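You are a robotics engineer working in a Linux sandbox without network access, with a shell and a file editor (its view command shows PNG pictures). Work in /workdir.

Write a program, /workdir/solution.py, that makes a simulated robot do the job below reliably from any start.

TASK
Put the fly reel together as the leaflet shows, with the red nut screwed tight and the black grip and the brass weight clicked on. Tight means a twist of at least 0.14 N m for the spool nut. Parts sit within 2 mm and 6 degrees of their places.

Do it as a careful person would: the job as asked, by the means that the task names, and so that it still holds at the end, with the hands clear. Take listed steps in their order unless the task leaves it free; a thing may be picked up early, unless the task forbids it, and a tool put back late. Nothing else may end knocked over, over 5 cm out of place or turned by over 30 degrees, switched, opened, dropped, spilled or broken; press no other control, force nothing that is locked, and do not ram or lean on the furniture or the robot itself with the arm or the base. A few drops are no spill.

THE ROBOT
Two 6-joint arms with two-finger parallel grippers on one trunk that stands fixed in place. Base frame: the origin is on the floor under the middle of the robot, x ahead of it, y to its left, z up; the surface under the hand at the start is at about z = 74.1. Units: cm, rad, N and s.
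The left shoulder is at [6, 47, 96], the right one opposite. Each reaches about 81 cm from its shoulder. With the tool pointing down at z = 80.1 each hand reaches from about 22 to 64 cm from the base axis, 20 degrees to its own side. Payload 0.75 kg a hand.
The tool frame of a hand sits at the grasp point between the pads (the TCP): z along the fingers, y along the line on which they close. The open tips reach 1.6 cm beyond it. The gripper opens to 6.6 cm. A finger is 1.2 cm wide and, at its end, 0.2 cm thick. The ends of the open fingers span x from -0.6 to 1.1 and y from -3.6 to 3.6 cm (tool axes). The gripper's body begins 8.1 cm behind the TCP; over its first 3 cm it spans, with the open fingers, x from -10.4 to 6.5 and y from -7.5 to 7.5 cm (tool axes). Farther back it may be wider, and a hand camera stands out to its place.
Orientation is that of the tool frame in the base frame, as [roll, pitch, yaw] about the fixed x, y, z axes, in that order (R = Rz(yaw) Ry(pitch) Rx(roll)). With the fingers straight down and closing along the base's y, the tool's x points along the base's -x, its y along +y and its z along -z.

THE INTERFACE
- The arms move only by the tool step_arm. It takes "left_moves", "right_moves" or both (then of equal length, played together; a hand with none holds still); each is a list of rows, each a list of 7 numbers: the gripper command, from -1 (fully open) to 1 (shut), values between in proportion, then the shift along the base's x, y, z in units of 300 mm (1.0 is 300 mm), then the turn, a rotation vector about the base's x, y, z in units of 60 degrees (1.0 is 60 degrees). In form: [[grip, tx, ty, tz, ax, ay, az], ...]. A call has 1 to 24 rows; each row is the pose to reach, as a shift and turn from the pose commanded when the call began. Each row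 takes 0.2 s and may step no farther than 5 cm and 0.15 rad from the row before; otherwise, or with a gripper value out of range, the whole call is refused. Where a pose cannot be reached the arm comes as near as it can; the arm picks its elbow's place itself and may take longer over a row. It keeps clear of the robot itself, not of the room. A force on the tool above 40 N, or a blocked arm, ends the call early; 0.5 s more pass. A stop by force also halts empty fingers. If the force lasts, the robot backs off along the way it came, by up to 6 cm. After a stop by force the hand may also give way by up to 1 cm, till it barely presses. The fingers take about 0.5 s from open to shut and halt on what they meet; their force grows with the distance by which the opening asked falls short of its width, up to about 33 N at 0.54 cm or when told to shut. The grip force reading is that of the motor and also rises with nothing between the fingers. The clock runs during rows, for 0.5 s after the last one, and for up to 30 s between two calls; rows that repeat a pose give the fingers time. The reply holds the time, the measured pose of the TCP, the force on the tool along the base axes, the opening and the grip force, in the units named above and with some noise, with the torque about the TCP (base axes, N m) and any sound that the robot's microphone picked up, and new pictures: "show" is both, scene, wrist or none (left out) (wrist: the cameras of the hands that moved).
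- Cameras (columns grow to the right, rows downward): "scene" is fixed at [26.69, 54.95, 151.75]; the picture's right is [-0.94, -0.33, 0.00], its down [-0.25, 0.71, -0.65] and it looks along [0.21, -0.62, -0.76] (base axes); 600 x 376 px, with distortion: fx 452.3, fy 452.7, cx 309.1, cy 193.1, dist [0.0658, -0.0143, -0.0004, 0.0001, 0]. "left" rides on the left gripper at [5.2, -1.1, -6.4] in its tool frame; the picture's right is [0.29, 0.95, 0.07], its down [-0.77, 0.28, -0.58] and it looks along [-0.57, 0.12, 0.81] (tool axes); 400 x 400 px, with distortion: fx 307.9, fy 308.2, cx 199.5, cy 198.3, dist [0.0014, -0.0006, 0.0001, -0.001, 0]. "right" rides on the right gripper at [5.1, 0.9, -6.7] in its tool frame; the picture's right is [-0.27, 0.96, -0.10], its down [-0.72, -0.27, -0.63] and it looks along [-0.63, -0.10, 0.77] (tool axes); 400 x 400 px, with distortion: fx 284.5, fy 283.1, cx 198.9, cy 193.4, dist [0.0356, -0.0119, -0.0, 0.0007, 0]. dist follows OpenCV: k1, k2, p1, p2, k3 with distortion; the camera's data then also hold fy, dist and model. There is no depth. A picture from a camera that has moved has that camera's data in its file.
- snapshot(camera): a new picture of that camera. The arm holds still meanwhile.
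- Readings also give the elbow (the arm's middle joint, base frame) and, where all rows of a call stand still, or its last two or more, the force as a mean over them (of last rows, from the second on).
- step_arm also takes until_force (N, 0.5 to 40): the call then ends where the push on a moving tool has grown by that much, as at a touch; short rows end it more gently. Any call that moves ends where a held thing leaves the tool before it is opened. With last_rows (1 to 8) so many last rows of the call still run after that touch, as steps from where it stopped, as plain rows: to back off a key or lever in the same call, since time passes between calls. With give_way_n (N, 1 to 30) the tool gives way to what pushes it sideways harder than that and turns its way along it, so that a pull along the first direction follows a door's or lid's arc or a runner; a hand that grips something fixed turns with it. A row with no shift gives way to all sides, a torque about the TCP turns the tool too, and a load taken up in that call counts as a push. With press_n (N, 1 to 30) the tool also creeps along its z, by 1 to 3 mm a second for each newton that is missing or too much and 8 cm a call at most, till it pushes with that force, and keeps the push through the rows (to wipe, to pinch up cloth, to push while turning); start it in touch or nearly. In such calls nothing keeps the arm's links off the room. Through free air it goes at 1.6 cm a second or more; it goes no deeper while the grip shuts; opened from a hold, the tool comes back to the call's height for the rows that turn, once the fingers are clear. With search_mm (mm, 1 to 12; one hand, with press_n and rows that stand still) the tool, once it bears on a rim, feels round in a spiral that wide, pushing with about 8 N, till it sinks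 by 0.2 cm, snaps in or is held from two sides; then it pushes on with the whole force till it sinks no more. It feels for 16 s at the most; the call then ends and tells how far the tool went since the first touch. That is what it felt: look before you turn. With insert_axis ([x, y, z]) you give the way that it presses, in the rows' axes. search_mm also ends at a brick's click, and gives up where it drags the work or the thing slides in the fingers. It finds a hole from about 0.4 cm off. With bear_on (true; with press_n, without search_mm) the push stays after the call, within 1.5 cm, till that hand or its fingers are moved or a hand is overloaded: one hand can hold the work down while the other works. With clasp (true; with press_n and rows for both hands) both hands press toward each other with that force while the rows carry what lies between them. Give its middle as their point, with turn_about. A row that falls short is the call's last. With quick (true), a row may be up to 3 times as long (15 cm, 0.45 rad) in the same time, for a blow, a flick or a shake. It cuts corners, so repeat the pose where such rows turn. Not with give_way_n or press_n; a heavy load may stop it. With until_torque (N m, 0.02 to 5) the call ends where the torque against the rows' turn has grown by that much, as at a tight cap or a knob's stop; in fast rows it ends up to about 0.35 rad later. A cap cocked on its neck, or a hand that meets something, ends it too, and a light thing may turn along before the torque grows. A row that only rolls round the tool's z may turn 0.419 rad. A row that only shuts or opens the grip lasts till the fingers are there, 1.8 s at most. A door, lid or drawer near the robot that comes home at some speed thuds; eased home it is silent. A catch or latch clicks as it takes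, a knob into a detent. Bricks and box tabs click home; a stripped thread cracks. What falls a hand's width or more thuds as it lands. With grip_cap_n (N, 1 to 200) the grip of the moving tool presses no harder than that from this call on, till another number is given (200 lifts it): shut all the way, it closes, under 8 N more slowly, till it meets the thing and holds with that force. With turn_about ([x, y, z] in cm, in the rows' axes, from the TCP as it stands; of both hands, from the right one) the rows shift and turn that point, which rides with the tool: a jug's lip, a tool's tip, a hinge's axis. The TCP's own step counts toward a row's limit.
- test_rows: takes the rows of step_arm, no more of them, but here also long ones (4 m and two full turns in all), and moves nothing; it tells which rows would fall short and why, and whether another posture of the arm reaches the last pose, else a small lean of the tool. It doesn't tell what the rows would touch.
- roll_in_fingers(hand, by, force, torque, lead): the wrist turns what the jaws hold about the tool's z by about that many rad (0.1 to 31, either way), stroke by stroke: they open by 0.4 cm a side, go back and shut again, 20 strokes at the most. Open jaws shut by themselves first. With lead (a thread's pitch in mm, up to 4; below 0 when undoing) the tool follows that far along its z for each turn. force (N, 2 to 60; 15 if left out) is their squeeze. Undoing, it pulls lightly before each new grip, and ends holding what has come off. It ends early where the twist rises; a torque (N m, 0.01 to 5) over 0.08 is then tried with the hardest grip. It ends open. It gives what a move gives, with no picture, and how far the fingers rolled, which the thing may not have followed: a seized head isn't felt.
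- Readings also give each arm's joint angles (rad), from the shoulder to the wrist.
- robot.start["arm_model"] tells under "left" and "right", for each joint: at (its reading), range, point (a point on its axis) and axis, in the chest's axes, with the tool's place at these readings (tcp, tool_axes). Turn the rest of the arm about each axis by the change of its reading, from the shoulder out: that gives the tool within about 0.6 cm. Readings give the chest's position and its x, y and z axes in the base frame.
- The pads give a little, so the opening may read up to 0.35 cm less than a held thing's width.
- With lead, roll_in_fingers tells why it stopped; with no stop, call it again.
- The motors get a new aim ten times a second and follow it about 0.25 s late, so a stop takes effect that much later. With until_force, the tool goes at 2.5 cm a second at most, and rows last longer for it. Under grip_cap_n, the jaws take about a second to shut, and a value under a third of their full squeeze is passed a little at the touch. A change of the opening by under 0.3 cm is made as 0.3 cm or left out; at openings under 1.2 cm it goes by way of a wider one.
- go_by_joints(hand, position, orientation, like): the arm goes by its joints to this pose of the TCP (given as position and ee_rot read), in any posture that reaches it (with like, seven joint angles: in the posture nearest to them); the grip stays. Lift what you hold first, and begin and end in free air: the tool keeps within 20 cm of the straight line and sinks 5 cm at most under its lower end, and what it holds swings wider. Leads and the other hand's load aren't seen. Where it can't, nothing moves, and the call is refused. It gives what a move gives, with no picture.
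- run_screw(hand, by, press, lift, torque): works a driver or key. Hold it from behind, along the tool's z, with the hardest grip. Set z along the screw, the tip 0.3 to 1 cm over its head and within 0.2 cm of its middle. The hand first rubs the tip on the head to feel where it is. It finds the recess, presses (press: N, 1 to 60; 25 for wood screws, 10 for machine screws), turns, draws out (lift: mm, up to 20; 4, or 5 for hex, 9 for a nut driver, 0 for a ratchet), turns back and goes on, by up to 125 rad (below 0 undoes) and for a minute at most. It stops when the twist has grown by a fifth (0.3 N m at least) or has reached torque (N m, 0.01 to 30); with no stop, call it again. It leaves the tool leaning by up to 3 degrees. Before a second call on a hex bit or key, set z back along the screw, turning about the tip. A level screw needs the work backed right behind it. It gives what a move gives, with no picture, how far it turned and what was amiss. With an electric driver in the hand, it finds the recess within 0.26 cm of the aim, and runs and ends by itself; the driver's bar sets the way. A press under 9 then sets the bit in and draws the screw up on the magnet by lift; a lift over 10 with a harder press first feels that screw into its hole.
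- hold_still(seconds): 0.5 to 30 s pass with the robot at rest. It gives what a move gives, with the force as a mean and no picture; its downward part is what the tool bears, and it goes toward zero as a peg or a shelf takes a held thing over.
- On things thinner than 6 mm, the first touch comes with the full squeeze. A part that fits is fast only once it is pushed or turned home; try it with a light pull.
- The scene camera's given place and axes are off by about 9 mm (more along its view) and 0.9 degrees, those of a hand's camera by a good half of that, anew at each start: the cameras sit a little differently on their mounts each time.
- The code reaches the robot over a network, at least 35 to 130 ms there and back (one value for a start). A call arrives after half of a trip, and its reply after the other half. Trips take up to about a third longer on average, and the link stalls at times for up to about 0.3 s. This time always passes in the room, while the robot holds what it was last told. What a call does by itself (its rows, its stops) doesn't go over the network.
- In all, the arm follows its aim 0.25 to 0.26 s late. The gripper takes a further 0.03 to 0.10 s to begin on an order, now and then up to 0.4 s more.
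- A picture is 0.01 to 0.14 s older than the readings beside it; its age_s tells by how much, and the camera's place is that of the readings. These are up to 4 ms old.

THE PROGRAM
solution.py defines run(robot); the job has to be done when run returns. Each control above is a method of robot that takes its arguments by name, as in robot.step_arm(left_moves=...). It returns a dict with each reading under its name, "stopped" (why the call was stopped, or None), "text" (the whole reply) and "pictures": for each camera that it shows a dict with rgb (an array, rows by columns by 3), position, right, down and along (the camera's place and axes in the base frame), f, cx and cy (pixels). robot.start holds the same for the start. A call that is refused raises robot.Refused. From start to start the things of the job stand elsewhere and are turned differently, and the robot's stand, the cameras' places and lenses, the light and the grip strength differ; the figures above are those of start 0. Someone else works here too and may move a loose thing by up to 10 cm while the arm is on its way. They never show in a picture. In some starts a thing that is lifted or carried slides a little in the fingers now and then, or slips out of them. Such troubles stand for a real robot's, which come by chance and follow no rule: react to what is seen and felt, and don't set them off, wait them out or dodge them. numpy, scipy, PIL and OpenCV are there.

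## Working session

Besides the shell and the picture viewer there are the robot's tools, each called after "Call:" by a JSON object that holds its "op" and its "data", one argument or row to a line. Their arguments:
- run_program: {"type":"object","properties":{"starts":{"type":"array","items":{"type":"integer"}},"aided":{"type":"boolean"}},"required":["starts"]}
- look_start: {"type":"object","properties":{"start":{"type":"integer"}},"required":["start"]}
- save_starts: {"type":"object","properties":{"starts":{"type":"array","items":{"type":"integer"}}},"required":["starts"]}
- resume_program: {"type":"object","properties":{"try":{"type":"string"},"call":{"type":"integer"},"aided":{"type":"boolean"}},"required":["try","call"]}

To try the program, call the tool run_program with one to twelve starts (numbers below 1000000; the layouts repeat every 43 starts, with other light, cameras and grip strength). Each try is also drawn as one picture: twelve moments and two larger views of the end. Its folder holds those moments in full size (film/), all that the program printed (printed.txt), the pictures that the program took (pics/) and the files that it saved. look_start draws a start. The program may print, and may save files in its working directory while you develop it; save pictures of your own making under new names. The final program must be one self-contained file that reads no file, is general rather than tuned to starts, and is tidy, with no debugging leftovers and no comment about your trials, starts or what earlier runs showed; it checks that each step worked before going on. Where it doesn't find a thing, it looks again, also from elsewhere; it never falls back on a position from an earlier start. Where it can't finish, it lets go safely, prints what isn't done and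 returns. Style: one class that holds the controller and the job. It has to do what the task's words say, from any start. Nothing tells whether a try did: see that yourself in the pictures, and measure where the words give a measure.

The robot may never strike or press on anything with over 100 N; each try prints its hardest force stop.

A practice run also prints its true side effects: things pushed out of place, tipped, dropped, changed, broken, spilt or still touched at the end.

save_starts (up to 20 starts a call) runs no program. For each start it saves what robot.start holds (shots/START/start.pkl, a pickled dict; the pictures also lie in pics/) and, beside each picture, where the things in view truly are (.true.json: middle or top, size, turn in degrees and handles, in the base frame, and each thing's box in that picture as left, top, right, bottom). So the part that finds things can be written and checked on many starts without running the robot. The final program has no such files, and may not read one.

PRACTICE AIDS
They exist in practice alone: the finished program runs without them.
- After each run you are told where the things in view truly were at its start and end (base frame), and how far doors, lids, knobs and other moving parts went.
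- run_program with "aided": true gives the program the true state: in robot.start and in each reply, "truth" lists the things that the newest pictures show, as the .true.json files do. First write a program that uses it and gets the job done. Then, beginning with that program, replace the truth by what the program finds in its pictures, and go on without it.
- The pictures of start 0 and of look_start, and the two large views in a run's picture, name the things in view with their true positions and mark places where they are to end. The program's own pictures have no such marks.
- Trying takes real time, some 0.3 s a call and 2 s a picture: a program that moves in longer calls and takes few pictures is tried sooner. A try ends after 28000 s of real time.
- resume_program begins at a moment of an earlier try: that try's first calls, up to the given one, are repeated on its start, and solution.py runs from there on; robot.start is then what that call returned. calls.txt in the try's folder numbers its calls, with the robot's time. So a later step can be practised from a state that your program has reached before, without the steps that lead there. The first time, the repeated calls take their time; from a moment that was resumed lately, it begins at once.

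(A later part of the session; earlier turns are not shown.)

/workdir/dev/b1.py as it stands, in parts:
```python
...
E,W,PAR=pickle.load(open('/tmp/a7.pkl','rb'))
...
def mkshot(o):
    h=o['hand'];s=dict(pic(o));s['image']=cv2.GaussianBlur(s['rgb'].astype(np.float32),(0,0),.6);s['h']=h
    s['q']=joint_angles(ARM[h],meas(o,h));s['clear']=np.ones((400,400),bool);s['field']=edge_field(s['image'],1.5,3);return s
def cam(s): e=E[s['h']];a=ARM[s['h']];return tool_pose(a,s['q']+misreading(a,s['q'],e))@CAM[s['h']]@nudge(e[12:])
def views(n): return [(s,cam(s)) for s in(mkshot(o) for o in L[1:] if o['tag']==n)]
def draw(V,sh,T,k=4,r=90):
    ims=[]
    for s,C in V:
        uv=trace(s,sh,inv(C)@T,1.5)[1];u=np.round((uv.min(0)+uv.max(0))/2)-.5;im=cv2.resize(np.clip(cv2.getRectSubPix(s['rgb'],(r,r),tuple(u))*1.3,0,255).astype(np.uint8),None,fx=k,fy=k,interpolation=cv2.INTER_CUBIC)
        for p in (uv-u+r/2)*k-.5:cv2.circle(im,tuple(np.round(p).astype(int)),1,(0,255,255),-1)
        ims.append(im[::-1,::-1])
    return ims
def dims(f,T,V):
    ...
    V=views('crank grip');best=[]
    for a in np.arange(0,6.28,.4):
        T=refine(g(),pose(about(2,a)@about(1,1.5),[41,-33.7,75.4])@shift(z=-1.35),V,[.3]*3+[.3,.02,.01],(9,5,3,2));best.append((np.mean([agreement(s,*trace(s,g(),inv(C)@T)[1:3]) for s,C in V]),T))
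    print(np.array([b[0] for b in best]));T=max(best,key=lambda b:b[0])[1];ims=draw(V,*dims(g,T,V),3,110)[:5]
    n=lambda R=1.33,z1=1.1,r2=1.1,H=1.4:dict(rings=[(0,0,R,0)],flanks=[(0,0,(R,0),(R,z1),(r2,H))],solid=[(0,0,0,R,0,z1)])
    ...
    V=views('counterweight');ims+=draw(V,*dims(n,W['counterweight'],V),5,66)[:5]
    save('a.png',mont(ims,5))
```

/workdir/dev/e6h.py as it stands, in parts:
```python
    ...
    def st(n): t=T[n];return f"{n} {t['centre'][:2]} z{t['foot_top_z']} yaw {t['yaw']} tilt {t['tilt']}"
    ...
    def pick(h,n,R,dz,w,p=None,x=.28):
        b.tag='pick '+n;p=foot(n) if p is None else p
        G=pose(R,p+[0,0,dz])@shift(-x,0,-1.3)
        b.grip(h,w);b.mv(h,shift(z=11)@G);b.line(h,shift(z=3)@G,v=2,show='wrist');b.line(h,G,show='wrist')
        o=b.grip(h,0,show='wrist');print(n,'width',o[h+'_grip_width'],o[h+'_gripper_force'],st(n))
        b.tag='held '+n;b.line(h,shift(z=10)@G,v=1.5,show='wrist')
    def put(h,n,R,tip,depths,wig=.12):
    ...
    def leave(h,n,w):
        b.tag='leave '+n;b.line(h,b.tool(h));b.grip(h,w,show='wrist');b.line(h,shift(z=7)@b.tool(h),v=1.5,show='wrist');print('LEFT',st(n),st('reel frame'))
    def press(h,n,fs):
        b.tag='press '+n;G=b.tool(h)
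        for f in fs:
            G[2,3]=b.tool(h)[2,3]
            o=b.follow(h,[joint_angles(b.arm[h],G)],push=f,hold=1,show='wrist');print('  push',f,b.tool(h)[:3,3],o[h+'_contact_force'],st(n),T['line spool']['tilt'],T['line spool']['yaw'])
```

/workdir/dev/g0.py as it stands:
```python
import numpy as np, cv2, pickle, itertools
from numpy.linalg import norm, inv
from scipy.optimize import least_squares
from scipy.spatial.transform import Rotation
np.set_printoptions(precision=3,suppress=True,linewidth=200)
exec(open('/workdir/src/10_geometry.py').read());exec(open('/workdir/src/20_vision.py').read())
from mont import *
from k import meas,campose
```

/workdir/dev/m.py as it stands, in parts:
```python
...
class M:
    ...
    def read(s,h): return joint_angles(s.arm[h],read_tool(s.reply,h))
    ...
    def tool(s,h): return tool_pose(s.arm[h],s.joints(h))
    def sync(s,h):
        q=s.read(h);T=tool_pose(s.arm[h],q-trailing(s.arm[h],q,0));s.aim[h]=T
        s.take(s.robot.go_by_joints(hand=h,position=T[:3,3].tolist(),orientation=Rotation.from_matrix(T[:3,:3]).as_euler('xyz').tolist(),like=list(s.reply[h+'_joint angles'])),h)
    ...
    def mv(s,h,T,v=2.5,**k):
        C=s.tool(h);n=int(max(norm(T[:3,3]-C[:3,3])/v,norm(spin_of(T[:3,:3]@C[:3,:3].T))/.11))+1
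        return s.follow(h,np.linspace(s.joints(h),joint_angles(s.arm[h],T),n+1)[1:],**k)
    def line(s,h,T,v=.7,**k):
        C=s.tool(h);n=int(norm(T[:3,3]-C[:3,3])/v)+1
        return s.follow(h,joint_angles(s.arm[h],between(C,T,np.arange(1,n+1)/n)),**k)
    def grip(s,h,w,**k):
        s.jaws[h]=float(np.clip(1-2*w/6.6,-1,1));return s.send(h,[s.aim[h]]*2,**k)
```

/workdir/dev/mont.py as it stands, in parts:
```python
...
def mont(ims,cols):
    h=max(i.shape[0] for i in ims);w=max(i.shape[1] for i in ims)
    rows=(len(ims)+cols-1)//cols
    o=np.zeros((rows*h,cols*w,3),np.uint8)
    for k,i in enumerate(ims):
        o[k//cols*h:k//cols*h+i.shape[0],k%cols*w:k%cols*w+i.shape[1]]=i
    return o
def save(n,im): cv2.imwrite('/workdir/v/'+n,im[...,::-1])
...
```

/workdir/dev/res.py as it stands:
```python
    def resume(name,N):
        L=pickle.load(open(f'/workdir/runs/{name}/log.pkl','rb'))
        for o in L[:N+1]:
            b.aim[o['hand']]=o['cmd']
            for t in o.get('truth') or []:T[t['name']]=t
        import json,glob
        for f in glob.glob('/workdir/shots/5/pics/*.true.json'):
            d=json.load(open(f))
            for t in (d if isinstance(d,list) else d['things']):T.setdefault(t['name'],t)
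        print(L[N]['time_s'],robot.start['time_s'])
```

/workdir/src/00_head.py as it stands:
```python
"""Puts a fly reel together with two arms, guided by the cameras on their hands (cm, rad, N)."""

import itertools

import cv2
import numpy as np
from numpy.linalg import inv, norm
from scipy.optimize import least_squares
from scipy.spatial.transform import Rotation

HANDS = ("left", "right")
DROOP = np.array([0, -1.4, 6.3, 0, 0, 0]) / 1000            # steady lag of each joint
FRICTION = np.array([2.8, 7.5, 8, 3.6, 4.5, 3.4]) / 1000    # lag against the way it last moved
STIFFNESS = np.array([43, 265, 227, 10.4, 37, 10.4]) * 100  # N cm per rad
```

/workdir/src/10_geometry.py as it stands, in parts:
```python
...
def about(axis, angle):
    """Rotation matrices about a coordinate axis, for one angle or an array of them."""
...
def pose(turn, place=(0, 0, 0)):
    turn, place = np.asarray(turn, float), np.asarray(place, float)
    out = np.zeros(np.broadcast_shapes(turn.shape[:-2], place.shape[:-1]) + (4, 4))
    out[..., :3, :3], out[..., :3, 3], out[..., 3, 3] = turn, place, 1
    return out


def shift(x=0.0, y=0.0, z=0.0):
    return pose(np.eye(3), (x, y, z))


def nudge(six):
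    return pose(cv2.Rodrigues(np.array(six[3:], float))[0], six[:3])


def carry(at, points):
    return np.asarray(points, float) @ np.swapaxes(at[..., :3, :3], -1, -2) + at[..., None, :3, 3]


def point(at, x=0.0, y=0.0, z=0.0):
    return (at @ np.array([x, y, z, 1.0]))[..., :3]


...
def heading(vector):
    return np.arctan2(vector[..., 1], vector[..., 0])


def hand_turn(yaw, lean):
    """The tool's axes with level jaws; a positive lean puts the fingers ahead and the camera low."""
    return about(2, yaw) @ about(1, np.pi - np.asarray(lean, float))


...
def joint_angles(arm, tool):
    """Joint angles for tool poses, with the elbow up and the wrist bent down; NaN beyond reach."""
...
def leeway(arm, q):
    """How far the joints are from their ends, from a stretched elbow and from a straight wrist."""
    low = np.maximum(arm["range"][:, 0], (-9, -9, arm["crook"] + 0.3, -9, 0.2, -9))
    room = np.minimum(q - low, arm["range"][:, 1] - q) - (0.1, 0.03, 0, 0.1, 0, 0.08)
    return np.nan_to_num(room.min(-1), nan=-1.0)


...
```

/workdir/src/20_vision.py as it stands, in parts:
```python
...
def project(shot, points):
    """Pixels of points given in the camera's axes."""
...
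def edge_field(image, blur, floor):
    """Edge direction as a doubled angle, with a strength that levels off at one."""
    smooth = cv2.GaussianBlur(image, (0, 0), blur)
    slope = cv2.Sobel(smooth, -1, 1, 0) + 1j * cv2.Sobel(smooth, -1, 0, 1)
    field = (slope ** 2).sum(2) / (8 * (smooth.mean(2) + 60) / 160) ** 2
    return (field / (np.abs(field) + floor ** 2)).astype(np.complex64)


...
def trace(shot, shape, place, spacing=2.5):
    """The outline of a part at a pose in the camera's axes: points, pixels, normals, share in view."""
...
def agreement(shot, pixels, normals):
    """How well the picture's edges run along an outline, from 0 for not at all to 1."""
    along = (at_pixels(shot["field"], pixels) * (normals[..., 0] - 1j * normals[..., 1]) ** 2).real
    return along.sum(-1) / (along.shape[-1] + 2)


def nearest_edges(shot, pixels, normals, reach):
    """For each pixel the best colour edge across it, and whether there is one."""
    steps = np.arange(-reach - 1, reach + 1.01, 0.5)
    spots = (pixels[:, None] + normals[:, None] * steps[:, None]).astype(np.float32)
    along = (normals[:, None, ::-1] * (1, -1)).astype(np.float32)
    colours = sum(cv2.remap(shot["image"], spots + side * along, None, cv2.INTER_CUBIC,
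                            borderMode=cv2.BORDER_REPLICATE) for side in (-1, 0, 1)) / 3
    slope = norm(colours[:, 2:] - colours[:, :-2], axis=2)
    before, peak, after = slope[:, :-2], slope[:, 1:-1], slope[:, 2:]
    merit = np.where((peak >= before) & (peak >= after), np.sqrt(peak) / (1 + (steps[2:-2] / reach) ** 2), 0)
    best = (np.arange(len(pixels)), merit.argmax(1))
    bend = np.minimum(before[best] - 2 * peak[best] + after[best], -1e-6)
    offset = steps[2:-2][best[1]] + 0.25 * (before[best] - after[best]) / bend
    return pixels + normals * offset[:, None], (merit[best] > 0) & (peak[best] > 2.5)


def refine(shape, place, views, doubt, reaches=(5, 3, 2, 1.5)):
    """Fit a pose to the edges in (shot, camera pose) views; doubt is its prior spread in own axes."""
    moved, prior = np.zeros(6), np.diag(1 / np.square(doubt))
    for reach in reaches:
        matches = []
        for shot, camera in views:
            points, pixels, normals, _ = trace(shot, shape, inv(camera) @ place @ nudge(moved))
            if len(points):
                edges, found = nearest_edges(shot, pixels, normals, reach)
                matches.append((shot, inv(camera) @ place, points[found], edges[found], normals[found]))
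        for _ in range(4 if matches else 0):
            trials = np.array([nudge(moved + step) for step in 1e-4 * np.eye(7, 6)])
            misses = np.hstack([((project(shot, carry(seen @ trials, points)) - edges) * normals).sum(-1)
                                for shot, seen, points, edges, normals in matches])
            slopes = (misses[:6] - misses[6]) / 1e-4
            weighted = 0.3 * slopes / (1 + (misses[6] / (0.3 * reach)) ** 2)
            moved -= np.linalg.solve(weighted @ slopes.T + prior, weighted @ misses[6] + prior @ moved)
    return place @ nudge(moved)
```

View /workdir/v/a.png

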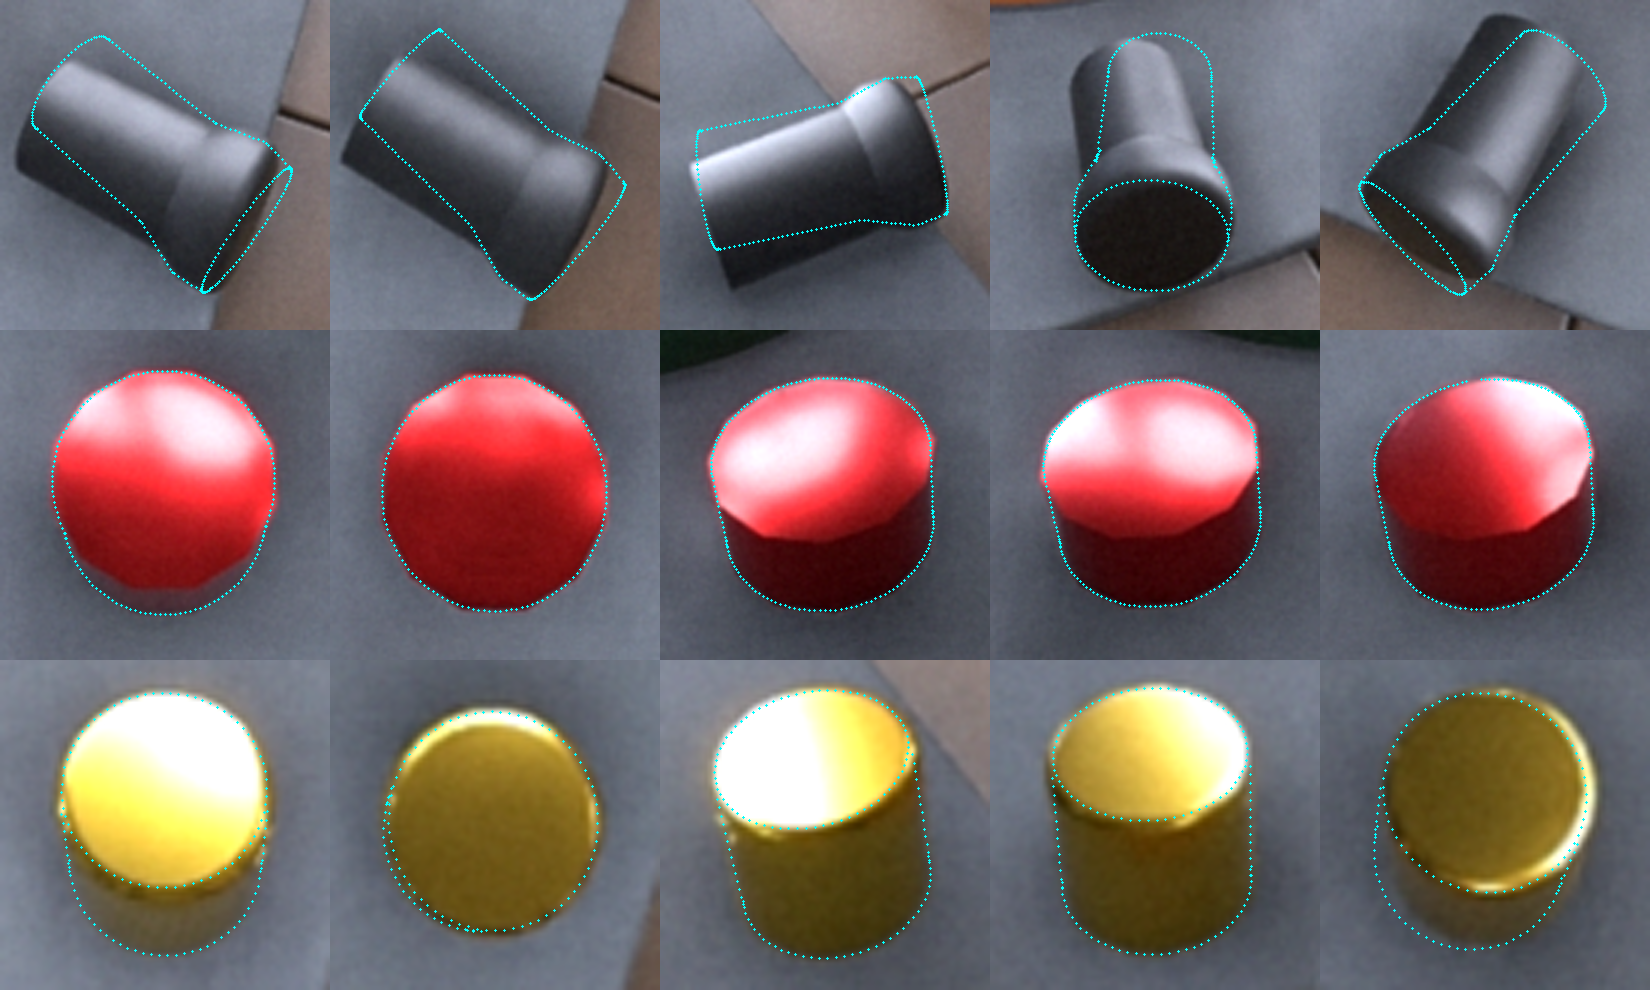

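```bash
cd /workdir; python - <<'E'
s=open('src/20_vision.py').read()
s=s.replace('''"""For each pixel the best colour edge across it, and whether there is one."""''','''"""For each pixel the best colour edge across it, and how distinct that is, from 0 to 1."""''')
s=s.replace('''    merit = np.where((peak >= before) & (peak >= after), np.sqrt(peak) / (1 + (steps[2:-2] / reach) ** 2), 0)
''','''    distinct = (peak >= np.maximum(before, after)) * peak ** 2 / (peak ** 2 + (3 * shot["grain"]) ** 2)
    merit = distinct * peak ** 0.4 / (1 + (steps[2:-2] / reach) ** 2)
''')
s=s.replace("(merit[best] > 0) & (peak[best] > 2.5)","distinct[best]")
a=s.index('def refine(')
s=s[:a]+'''def refine(shape, place, views, doubt, reaches=(5, 3, 2, 1.5)):
    """Fit a pose to the edges in (shot, camera pose) views; doubt is its prior spread in own axes."""
    moved, prior = np.zeros(6), np.diag(1 / np.square(doubt))
    for reach in reaches:
        matches, trust = [], []
        for shot, camera in views:
            points, pixels, normals, _ = trace(shot, shape, inv(camera) @ place @ nudge(moved))
            if len(points):
                edges, distinct = nearest_edges(shot, pixels, normals, reach)
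                matches.append((shot, inv(camera) @ place, points, edges, normals))
                trust += list(0.3 * distinct ** 2)
        for _ in range(4 if matches else 0):
            trials = np.array([nudge(moved + step) for step in 1e-4 * np.eye(7, 6)])
            misses = np.hstack([((project(shot, carry(seen @ trials, points)) - edges) * normals).sum(-1)
                                for shot, seen, points, edges, normals in matches])
            slopes = (misses[:6] - misses[6]) / 1e-4
            weighted = trust * slopes / (1 + (misses[6] / (0.35 * reach)) ** 2)
            moved -= np.linalg.solve(weighted @ slopes.T + prior, weighted @ misses[6] + prior @ moved)
    return place @ nudge(moved)


def slide(shot, camera, shape, place, offsets):
    """Agreement of a part's outline with a picture for each of some small shifts of the part."""
    points, pixels, normals, _ = trace(shot, shape, inv(camera) @ place)
    few = slice(None, None, len(points) // 100 + 1)
    middle = carry(place, points).mean(0) if len(points) else place[:3, 3]
    moves = project(shot, carry(inv(camera), middle + offsets)) - project(shot, point(inv(camera), *middle))
    return agreement(shot, pixels[few] + moves[:, None], normals[few])


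def grid(*axes):
    return np.stack(np.meshgrid(*axes, indexing="ij"), -1).reshape(-1, len(axes)).astype(float)


def spread(reach, step):
    return np.linspace(-reach, reach, 2 * int(np.ceil(reach / step)) + 1)


'''
open('src/20_vision.py','w').write(s)
s=open('dev/b1.py').read()
s=s.replace("s['field']=edge_field(s['image'],1.5,3);","s['field']=edge_field(s['image'],1.5,3);s['grain']=np.median(norm(s['image'][1:]-s['image'][:-1],axis=2));")
s=s.replace("np.arange(0,6.28,.4)","np.arange(0,6.28,.2)")
s=s.replace("T=refine(g(),pose(about(2,a)@about(1,1.5),[41,-33.7,75.4])@shift(z=-1.35),V,[.3]*3+[.3,.02,.01],(9,5,3,2))","T=pose(about(2,a)@about(1,1.5),[41,-33.7,75.4])@shift(z=-1.35);D=grid(spread(.6,.07),spread(.6,.07),spread(.3,.15));T=shift(*D[sum(slide(s,C,g(),T,D) for s,C in V).argmax()])@T;T=refine(g(),T,V,[.3]*3+[.3,.02,.01])")
s=s.replace("print(np.array([b[0] for b in best]))","print(np.array([b[0] for b in best]),V[0][0]['grain'])").replace("save('a.png',mont(ims,5))","save('a.png',mont(ims[:5],5))")
open('dev/b1.py','w').write(s)
E
cd dev; python b1.py
```

```text
[ 0.013  0.023  0.019  0.094  0.144  0.174  0.404  0.506  0.446  0.307  0.264  0.182  0.104  0.084  0.089  0.129  0.074 -0.021  0.041  0.103  0.195  0.295  0.447  0.705  0.438  0.317  0.16   0.112
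  0.078  0.045  0.026  0.018] 1.4975579Traceback (most recent call last):
  File "/workdir/dev/b1.py", line 38, in <module>
    print(np.array([b[0] for b in best]),V[0][0]['grain']);T=max(best,key=lambda b:b[0])[1];ims=draw(V,*dims(g,T,V),3,110)[:5]
                                                                                                        ~~~~^^^^^^^
  File "/workdir/dev/b1.py", line 23, in dims
    _,uv,n,_=trace(s,f(*x),inv(C)@T,1.5);e,ok=nearest_edges(s,uv,n,r);Ed.append(e[ok])
                                                                                ~^^^^
IndexError: arrays used as indices must be of integer (or boolean) type
```

View /workdir/v/a.png

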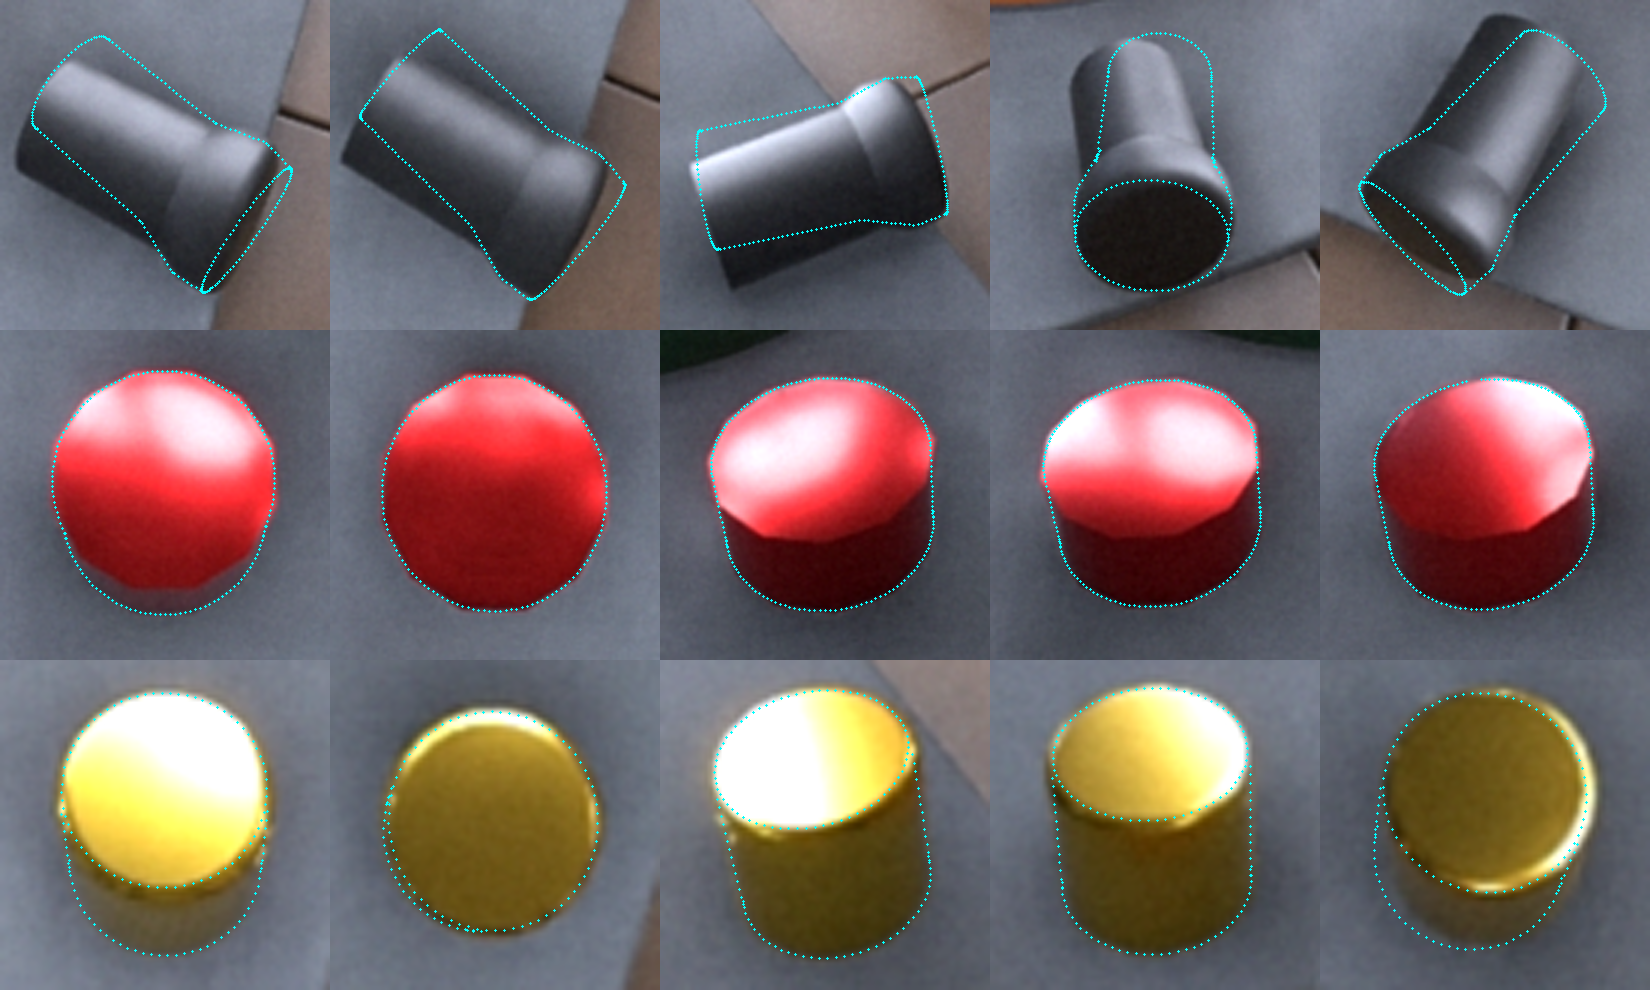

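```bash
cd /workdir/dev; sed -i 's/Ed.append(e\[ok\])/Ed.append(e[ok>.7])/' b1.py; python b1.py | tail -3
```

```text
{'r': 0.737, 'z1': 1.862, 'R': 0.899, 'z2': 2.282, 'r3': 0.834, 'H': 2.659} [ 40.923 -32.316  75.126] [-0.112 -0.991  0.077]
{'R': 1.296, 'z1': 1.225, 'r2': 1.085, 'H': 1.383} [26.55  -8.104 74.606] [0.011 0.002 1.   ]
{'R': 0.675, 'z1': 1.1, 'r2': 0.663, 'H': 1.196} [ 28.955 -33.989  74.432] [0.044 0.026 0.999]
```

```bash
cd /workdir
cat > dev/e7.py <<'E'
    resume('015_start5',65)
    def pin(sg):
        a=rad(T['line spool']['yaw']);return foot('line spool')+[sg*3.6*np.cos(a),sg*3.6*np.sin(a),4.2 if sg>0 else 3.1]
    def toppress(n):
        G=pose(R,np.r_[T[n]['centre'][:2],T[n]['foot_top_z'][1]])@shift(-.28,0,-1.67);b.grip(h,0);b.line(h,shift(z=.5)@G,v=1.5);b.line(h,G,v=.2,show='wrist');press(h,n,[5,12,19,26,32]);b.line(h,shift(z=8)@G,v=1.5,show='wrist');print(st(n),st('reel frame'))
    try:
        h='right';b.grip(h,4.5);b.line(h,shift(z=7)@b.tool(h),v=1.5,show='wrist');b.sync(h)
        n='counterweight';R=hand_turn(rad(10),0);pick(h,n,R,.7,3);put(h,n,R,pin(-1),[0,.3,.6]);press(h,n,[3,6,9,12,15,18,21]);leave(h,n,2.2);toppress(n)
        n='crank grip';d=np.array([-.112,-.991,.077]);p=np.array([41,-33.7,75.4])+d*(1.9-1.35)
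        for R1,R2 in((hand_turn(heading(d),rad(-42)),hand_turn(rad(45),rad(44))),(hand_turn(heading(-d),rad(44)),hand_turn(rad(150),rad(-42)))):
            q=joint_angles(b.arm[h],pose(R1,p));print(q,leeway(b.arm[h],q))
            if leeway(b.arm[h],q)>0:break
        b.mv(h,pose(R,(36,-36,92)));pick(h,n,R1,0,3.6,p=p);print(st(n));b.mv(h,shift(z=5)@b.tool(h))
        G=pose(R2,(34,-20,74.6+1.9))@shift(-.28,0,-1.3);b.mv(h,shift(z=14)@G);b.line(h,shift(z=.6)@G,v=1.5,show='wrist')
        for z in(.2,0,-.2):o=b.line(h,shift(z=z)@G,v=.2,show='wrist');print(z,b.tool(h)[:3,3]-G[:3,3],st(n),o[h+'_contact_force'])
        leave(h,n,3.6)
        pick(h,n,R,2.0,3.4);put(h,n,R,pin(1),[0,.4,.8,1.2,1.6]);press(h,n,[3,6,9,12,15,18,21]);leave(h,n,2.7);toppress(n)
    finally:
        pickle.dump(b.log,open('log.pkl','wb'))
E
cat src/00_head.py src/10_geometry.py dev/m.py dev/e6h.py dev/res.py dev/e7.py > solution.py; python -c "import solution"
```

```text
(no output)
```

Call:
{"op": "resume_program", "data": {
  "try": "015_start5",
  "call": 215,
  "aided": true
}}

```text
start 5: the program ran to its end; ended at 623 s after 89 calls; force stops 0; side effects: none; picture: runs/017_start5/film.png
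truly, at the start (base frame, cm): reel frame middle [36.2, -8.0, 77.5], turned -88.0 degrees; cork washer middle [27.6, 7.9, 76.3], turned -78.0 degrees; click gear middle [34.1, 8.7, 76.4], turned -85.0 degrees; ball bearing middle [30.2, 14.2, 75.2], turned -7.0 degrees; line spool middle [41.4, -24.6, 76.7], turned 32.0 degrees; spool nut middle [26.6, -8.1, 75.3], turned -52.0 degrees; crank grip middle [40.9, -33.7, 75.4], turned 83.0 degrees; counterweight middle [29.0, -34.0, 75.2], turned -147.0 degrees; washer rest middle [34.1, 8.7, 75.4], turned 95.0 degrees; rubber work mat middle [35.0, -8.1, 74.5], turned -88.0 degrees; fly reel leaflet middle [60.5, -7.9, 87.6], turned -91.0 degrees
truly, at the end (base frame, cm): reel frame middle [35.8, -3.8, 77.5], turned -104.0 degrees; line spool middle [35.1, -3.6, 78.1], turned -86.0 degrees; spool nut middle [35.1, -3.6, 80.4], turned 52.0 degrees; crank grip middle [35.4, -7.2, 79.7], turned -151.0 degrees; counterweight middle [34.8, 0.0, 79.1], turned -141.0 degrees; rubber work mat middle [35.0, -8.1, 74.5], turned -88.0 degrees; washer rest middle [34.1, 8.7, 75.4], turned 95.0 degrees; fly reel leaflet middle [60.5, -7.9, 87.6], turned -91.0 degrees
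 part-tip [0.4 0.  0.3] tilt 1 [35.8, -3.7] [-2.4, -2.8, 2.7]
  -0.00 1 [ 0.27 -0.07  0.2 ] part-tip [ 0.3 -0.1  0.2] tilt 1 [35.8, -3.7] [7.3, 10.2, -0.1]
  -0.40 0 [ 0.35 -0.05  0.28] part-tip [ 0.3  0.  -0.2] tilt 1 [35.8, -3.7] [-5.0, -7.4, 3.3]
  -0.40 1 [ 0.25 -0.05  0.19] part-tip [ 0.3  0.  -0.2] tilt 1 [35.8, -3.7] [6.8, 9.5, -0.7]
  -0.80 0 [ 0.33 -0.03  0.29] part-tip [ 0.3  0.  -0.6] tilt 1 [35.8, -3.7] [-4.9, -7.1, 1.7]
  -0.80 1 [ 0.27 -0.06  0.12] part-tip [ 0.3 -0.1 -0.7] tilt 1 [35.8, -3.8] [8.1, 10.8, -1.1]
  -1.20 0 [ 0.32 -0.    0.25] part-tip [ 0.3  0.  -1. ] tilt 1 [35.8, -3.8] [-6.5, -8.9, 1.2]
  -1.20 1 [ 0.23 -0.09  0.15] part-tip [ 0.2 -0.1 -1.1] tilt 1 [35.8, -3.8] [7.0, 10.7, -1.9]
  -1.60 0 [ 0.26 -0.08  0.29] part-tip [ 0.3 -0.1 -1.4] tilt 1 [35.8, -3.8] [-4.5, -7.5, 3.4]
  -1.60 1 [ 0.3  -0.04  0.18] part-tip [ 0.3  0.  -1.5] tilt 1 [35.8, -3.8] [7.0, 8.6, -1.0]
  push 3 [36.39 -7.12 81.96] [3.1, 5.0, 6.1] crank grip [35.5, -7.2] z[78.4, 81.2] yaw -149.0 tilt 0 2 -84.0
  push 6 [36.37 -7.14 81.83] [6.0, 10.0, 11.4] crank grip [35.5, -7.3] z[78.3, 81.0] yaw -149.0 tilt 0 3 -84.0
  push 9 [36.37 -7.14 81.83] [2.2, 2.6, 11.5] crank grip [35.5, -7.3] z[78.3, 81.0] yaw -149.0 tilt 0 3 -84.0
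  push 12 [36.35 -7.14 81.83] [1.3, 1.6, 14.1] crank grip [35.5, -7.3] z[78.3, 81.0] yaw -149.0 tilt 0 3 -84.0
76 press crank grip ['heard: snap']
  push 15 [36.3  -7.18 81.72] [3.9, 4.4, 15.4] crank grip [35.5, -7.3] z[78.2, 81.0] yaw -149.0 tilt 2 3 -84.0
  push 18 [36.3  -7.24 81.69] [2.2, 1.7, 18.0] crank grip [35.5, -7.3] z[78.1, 81.0] yaw -149.0 tilt 3 3 -85.0
  push 21 [36.29 -7.26 81.66] [4.2, 2.8, 21.3] crank grip [35.4, -7.3] z[78.1, 81.0] yaw -149.0 tilt 4 4 -85.0
LEFT crank grip [35.5, -7.2] z[78.3, 81.1] yaw -149.0 tilt 1 reel frame [35.8, -3.8] z[74.6, 80.4] yaw -104.0 tilt 0
  push 5 [36.02 -7.51 82.6 ] [0.3, 0.9, 3.1] crank grip [35.5, -7.2] z[78.3, 81.1] yaw -149.0 tilt 1 1 -84.0
  push 12 [35.99 -7.71 82.36] [0.1, -0.9, 12.2] crank grip [35.5, -7.3] z[78.2, 81.0] yaw -149.0 tilt 4 3 -84.0
  push 19 [36.   -7.72 82.32] [0.0, -1.4, 23.1] crank grip [35.5, -7.3] z[78.1, 81.0] yaw -150.0 tilt 4 4 -84.0
  push 26 [36.01 -7.76 82.3 ] [2.3, 0.3, 29.2] crank grip [35.5, -7.3] z[78.1, 81.0] yaw -150.0 tilt 5 4 -84.0
  push 32 [36.   -7.76 82.28] [3.9, 2.9, 33.2] crank grip [35.5, -7.3] z[78.1, 80.9] yaw -150.0 tilt 5 4 -84.0
crank grip [35.4, -7.2] z[78.3, 81.1] yaw -151.0 tilt 1 reel frame [35.8, -3.8] z[74.6, 80.4] yaw -104.0 tilt 0
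```

```bash
cd /workdir; sed -n '3,30p' runs/017_start5/printed.txt | cut -c1-150 | sed 's/counterweight//'
```

```text
 width 1.25 32.9 counterweight [29.1, -34.0] z[74.6, 75.8] yaw -147.0 tilt 0
  -0.00 0 [-0.02  0.03 -0.07] part-tip [ 0.05  0.11 -0.1 ] tilt 0 [35.8, -3.7] [-9.7, -15.5, 2.3]
  -0.30 0 [-0.04 -0.05 -0.03] part-tip [ 0.05  0.01 -0.3 ] tilt 0 [35.8, -3.7] [3.9, 6.0, 1.7]
  -0.60 0 [-0.01  0.02 -0.06] part-tip [ 0.05  0.11 -0.6 ] tilt 0 [35.8, -3.7] [-10.2, -15.9, 3.0]
  push 3 [36.01  0.28 80.45] [-2.9, -5.5, 6.2]  [35.4, 0.1] z[78.4, 79.6] yaw -147.0 tilt 0 3 -95.0
  push 6 [35.97  0.31 80.36] [7.6, 14.1, 11.9]  [35.4, 0.1] z[78.3, 79.5] yaw -147.0 tilt 0 3 -94.0
  push 9 [35.96  0.3  80.36] [-0.6, -2.4, 13.9]  [35.4, 0.1] z[78.3, 79.5] yaw -147.0 tilt 0 4 -94.0
  push 12 [35.96  0.3  80.34] [3.3, 2.5, 16.0]  [35.4, 0.1] z[78.3, 79.5] yaw -147.0 tilt 0 4 -94.0
20 press  ['heard: snap']
  push 15 [35.95  0.25 80.22] [8.2, 12.9, 19.6]  [35.4, 0.1] z[78.2, 79.4] yaw -147.0 tilt 1 4 -94.0
  push 18 [35.94  0.24 80.22] [-3.9, -5.4, 20.4]  [35.4, 0.1] z[78.2, 79.4] yaw -147.0 tilt 1 4 -94.0
  push 21 [35.86  0.25 80.23] [-5.9, -10.7, 21.7]  [35.3, 0.1] z[78.2, 79.4] yaw -146.0 tilt 2 4 -93.0
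LEFT  [35.3, 0.0] z[78.3, 79.6] yaw -146.0 tilt 1 reel frame [35.8, -3.7] z[74.6, 80.4] yaw -105.0 tilt 0
  push 5 [35.55  0.1  80.92] [-6.7, -10.1, 3.5]  [35.3, 0.1] z[78.2, 79.5] yaw -146.0 tilt 4 4 -92.0
  push 12 [35.56  0.13 80.89] [4.8, 6.0, 17.7]  [35.3, 0.1] z[78.1, 79.5] yaw -146.0 tilt 4 4 -92.0
  push 19 [35.54  0.11 80.86] [8.4, 13.7, 25.6]  [35.3, 0.1] z[78.1, 79.4] yaw -146.0 tilt 4 4 -92.0
  push 26 [35.52  0.1  80.86] [0.1, -1.4, 25.6]  [35.2, 0.1] z[78.1, 79.4] yaw -146.0 tilt 4 4 -92.0
  push 32 [35.49  0.12 80.87] [8.2, 11.7, 33.2]  [35.2, 0.1] z[78.1, 79.4] yaw -146.0 tilt 4 4 -91.0
 [35.1, 0.0] z[78.3, 79.6] yaw -145.0 tilt 1 reel frame [35.8, -3.7] z[74.6, 80.4] yaw -105.0 tilt 0
[-0.02  0.58  2.15  1.23  0.79  0.6 ] 0.5852534785233803
crank grip width 1.6 33.1 crank grip [41.3, -33.6] z[74.2, 76.6] yaw 17.0 tilt 85
crank grip [41.1, -33.5] z[84.3, 86.7] yaw 15.0 tilt 86
45 held crank grip ["right hand out of reach, approached as far as the arm can: row 1 (row 1: the arm can't take that pose from this posture; short by
0.2 [ 0.27 -0.03  0.36] crank grip [34.6, -20.0] z[74.8, 77.8] yaw -149.0 tilt 6 [-5.1, -3.5, 7.0]
0 [ 0.34 -0.09  0.16] crank grip [34.6, -20.0] z[74.6, 77.6] yaw -149.0 tilt 6 [0.8, -0.8, 3.2]
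-0.2 [ 0.31 -0.04  0.07] crank grip [34.6, -20.0] z[74.6, 77.5] yaw -149.0 tilt 6 [-2.4, -3.9, 8.5]
LEFT crank grip [34.7, -20.1] z[74.6, 77.3] yaw -149.0 tilt 0 reel frame [35.8, -3.7] z[74.6, 80.4] yaw -105.0 tilt 0
crank grip width 1.63 33.0 crank grip [34.7, -20.1] z[74.6, 77.3] yaw -148.0 tilt 1
```

```bash
cd /workdir
cd dev; cat > b2.py <<'E'
from b1 import *
ring=lambda R,r,z,A:[(R*np.cos(a),R*np.sin(a),r,z) for a in np.radians(A)]
def fr(fw=2.9,y0=6.5,y1=6.8,fh=1.55,zs=4.85,fl=.2):return dict(rings=ring(3.7,.585,fl,range(0,360,30))+[(0,0,5.3,1.8),(0,0,5.07,1.8),(0,0,5.3,0)],flanks=[(0,0,(.39,1),(.39,zs)),(0,0,(.27,5.1),(.27,5.7))],
  lines=[((-fw,y,fh),(fw,y,fh)) for y in(y0,y1)]+[((x,y0,fh),(x,y1,fh)) for x in(-fw,fw)],solid=[(0,0,5.07,5.3,0,1.8),(0,0,0,5.3,0,fl),(0,0,0,.385,0,5)])
def indiv(sh,T,V):
    return [(s,T@inv(refine(sh,T,[(s,C)],[.5]*3+[.05]*3,(8,5,3,2,1.5)))@C) for s,C in V]
V=views('reel frame');T=W['reel frame'];V=indiv(fr(),T,V);ims=draw(V,fr(),T,2,260);ims=[ims[i] for i in(2,7,9)]
def sp(z=2.3,zh=3.45):return dict(rings=ring(3.1,.53,z,[30,60,90,120,150,210,240,270,300,330])+[(0,0,4.7,z),(0,0,4.7,0),(0,0,1.6,zh),(0,0,.48,zh),(3.6,0,.72,z),(-3.6,0,.73,z)],flanks=[(3.6,0,(.29,z),(.29,4.1)),(-3.6,0,(.24,z),(.24,3.05)),(0,0,(1.6,z),(1.6,zh))],solid=[(0,0,0,4.7,z-.25,z),(0,0,0,4.7,0,.25),(0,0,0,4.1,0,z),(0,0,0,1.6,z,zh),(3.6,0,0,.29,z,4.2),(-3.6,0,0,.24,z,3.1)])
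V=views('line spool');T=W['line spool'];V=indiv(sp(),T,V);ims+=draw(V,sp(),T,2,260)[:3]
save('a.png',mont(ims,3))
E
python b2.py
```

```text
Traceback (most recent call last):
  File "/workdir/dev/b2.py", line 7, in <module>
    V=views('reel frame');T=W['reel frame'];V=indiv(fr(),T,V);ims=draw(V,fr(),T,2,260);ims=[ims[i] for i in(2,7,9)]
                                                                                            ~~~^^^
IndexError: list index out of range
```

```bash
cd /workdir/dev; sed -i 's/for i in(2,7,9)/for i in(0,-3,-1)/' b2.py; rm ../v/a.png; python b2.py
```

```text
(no output)
```

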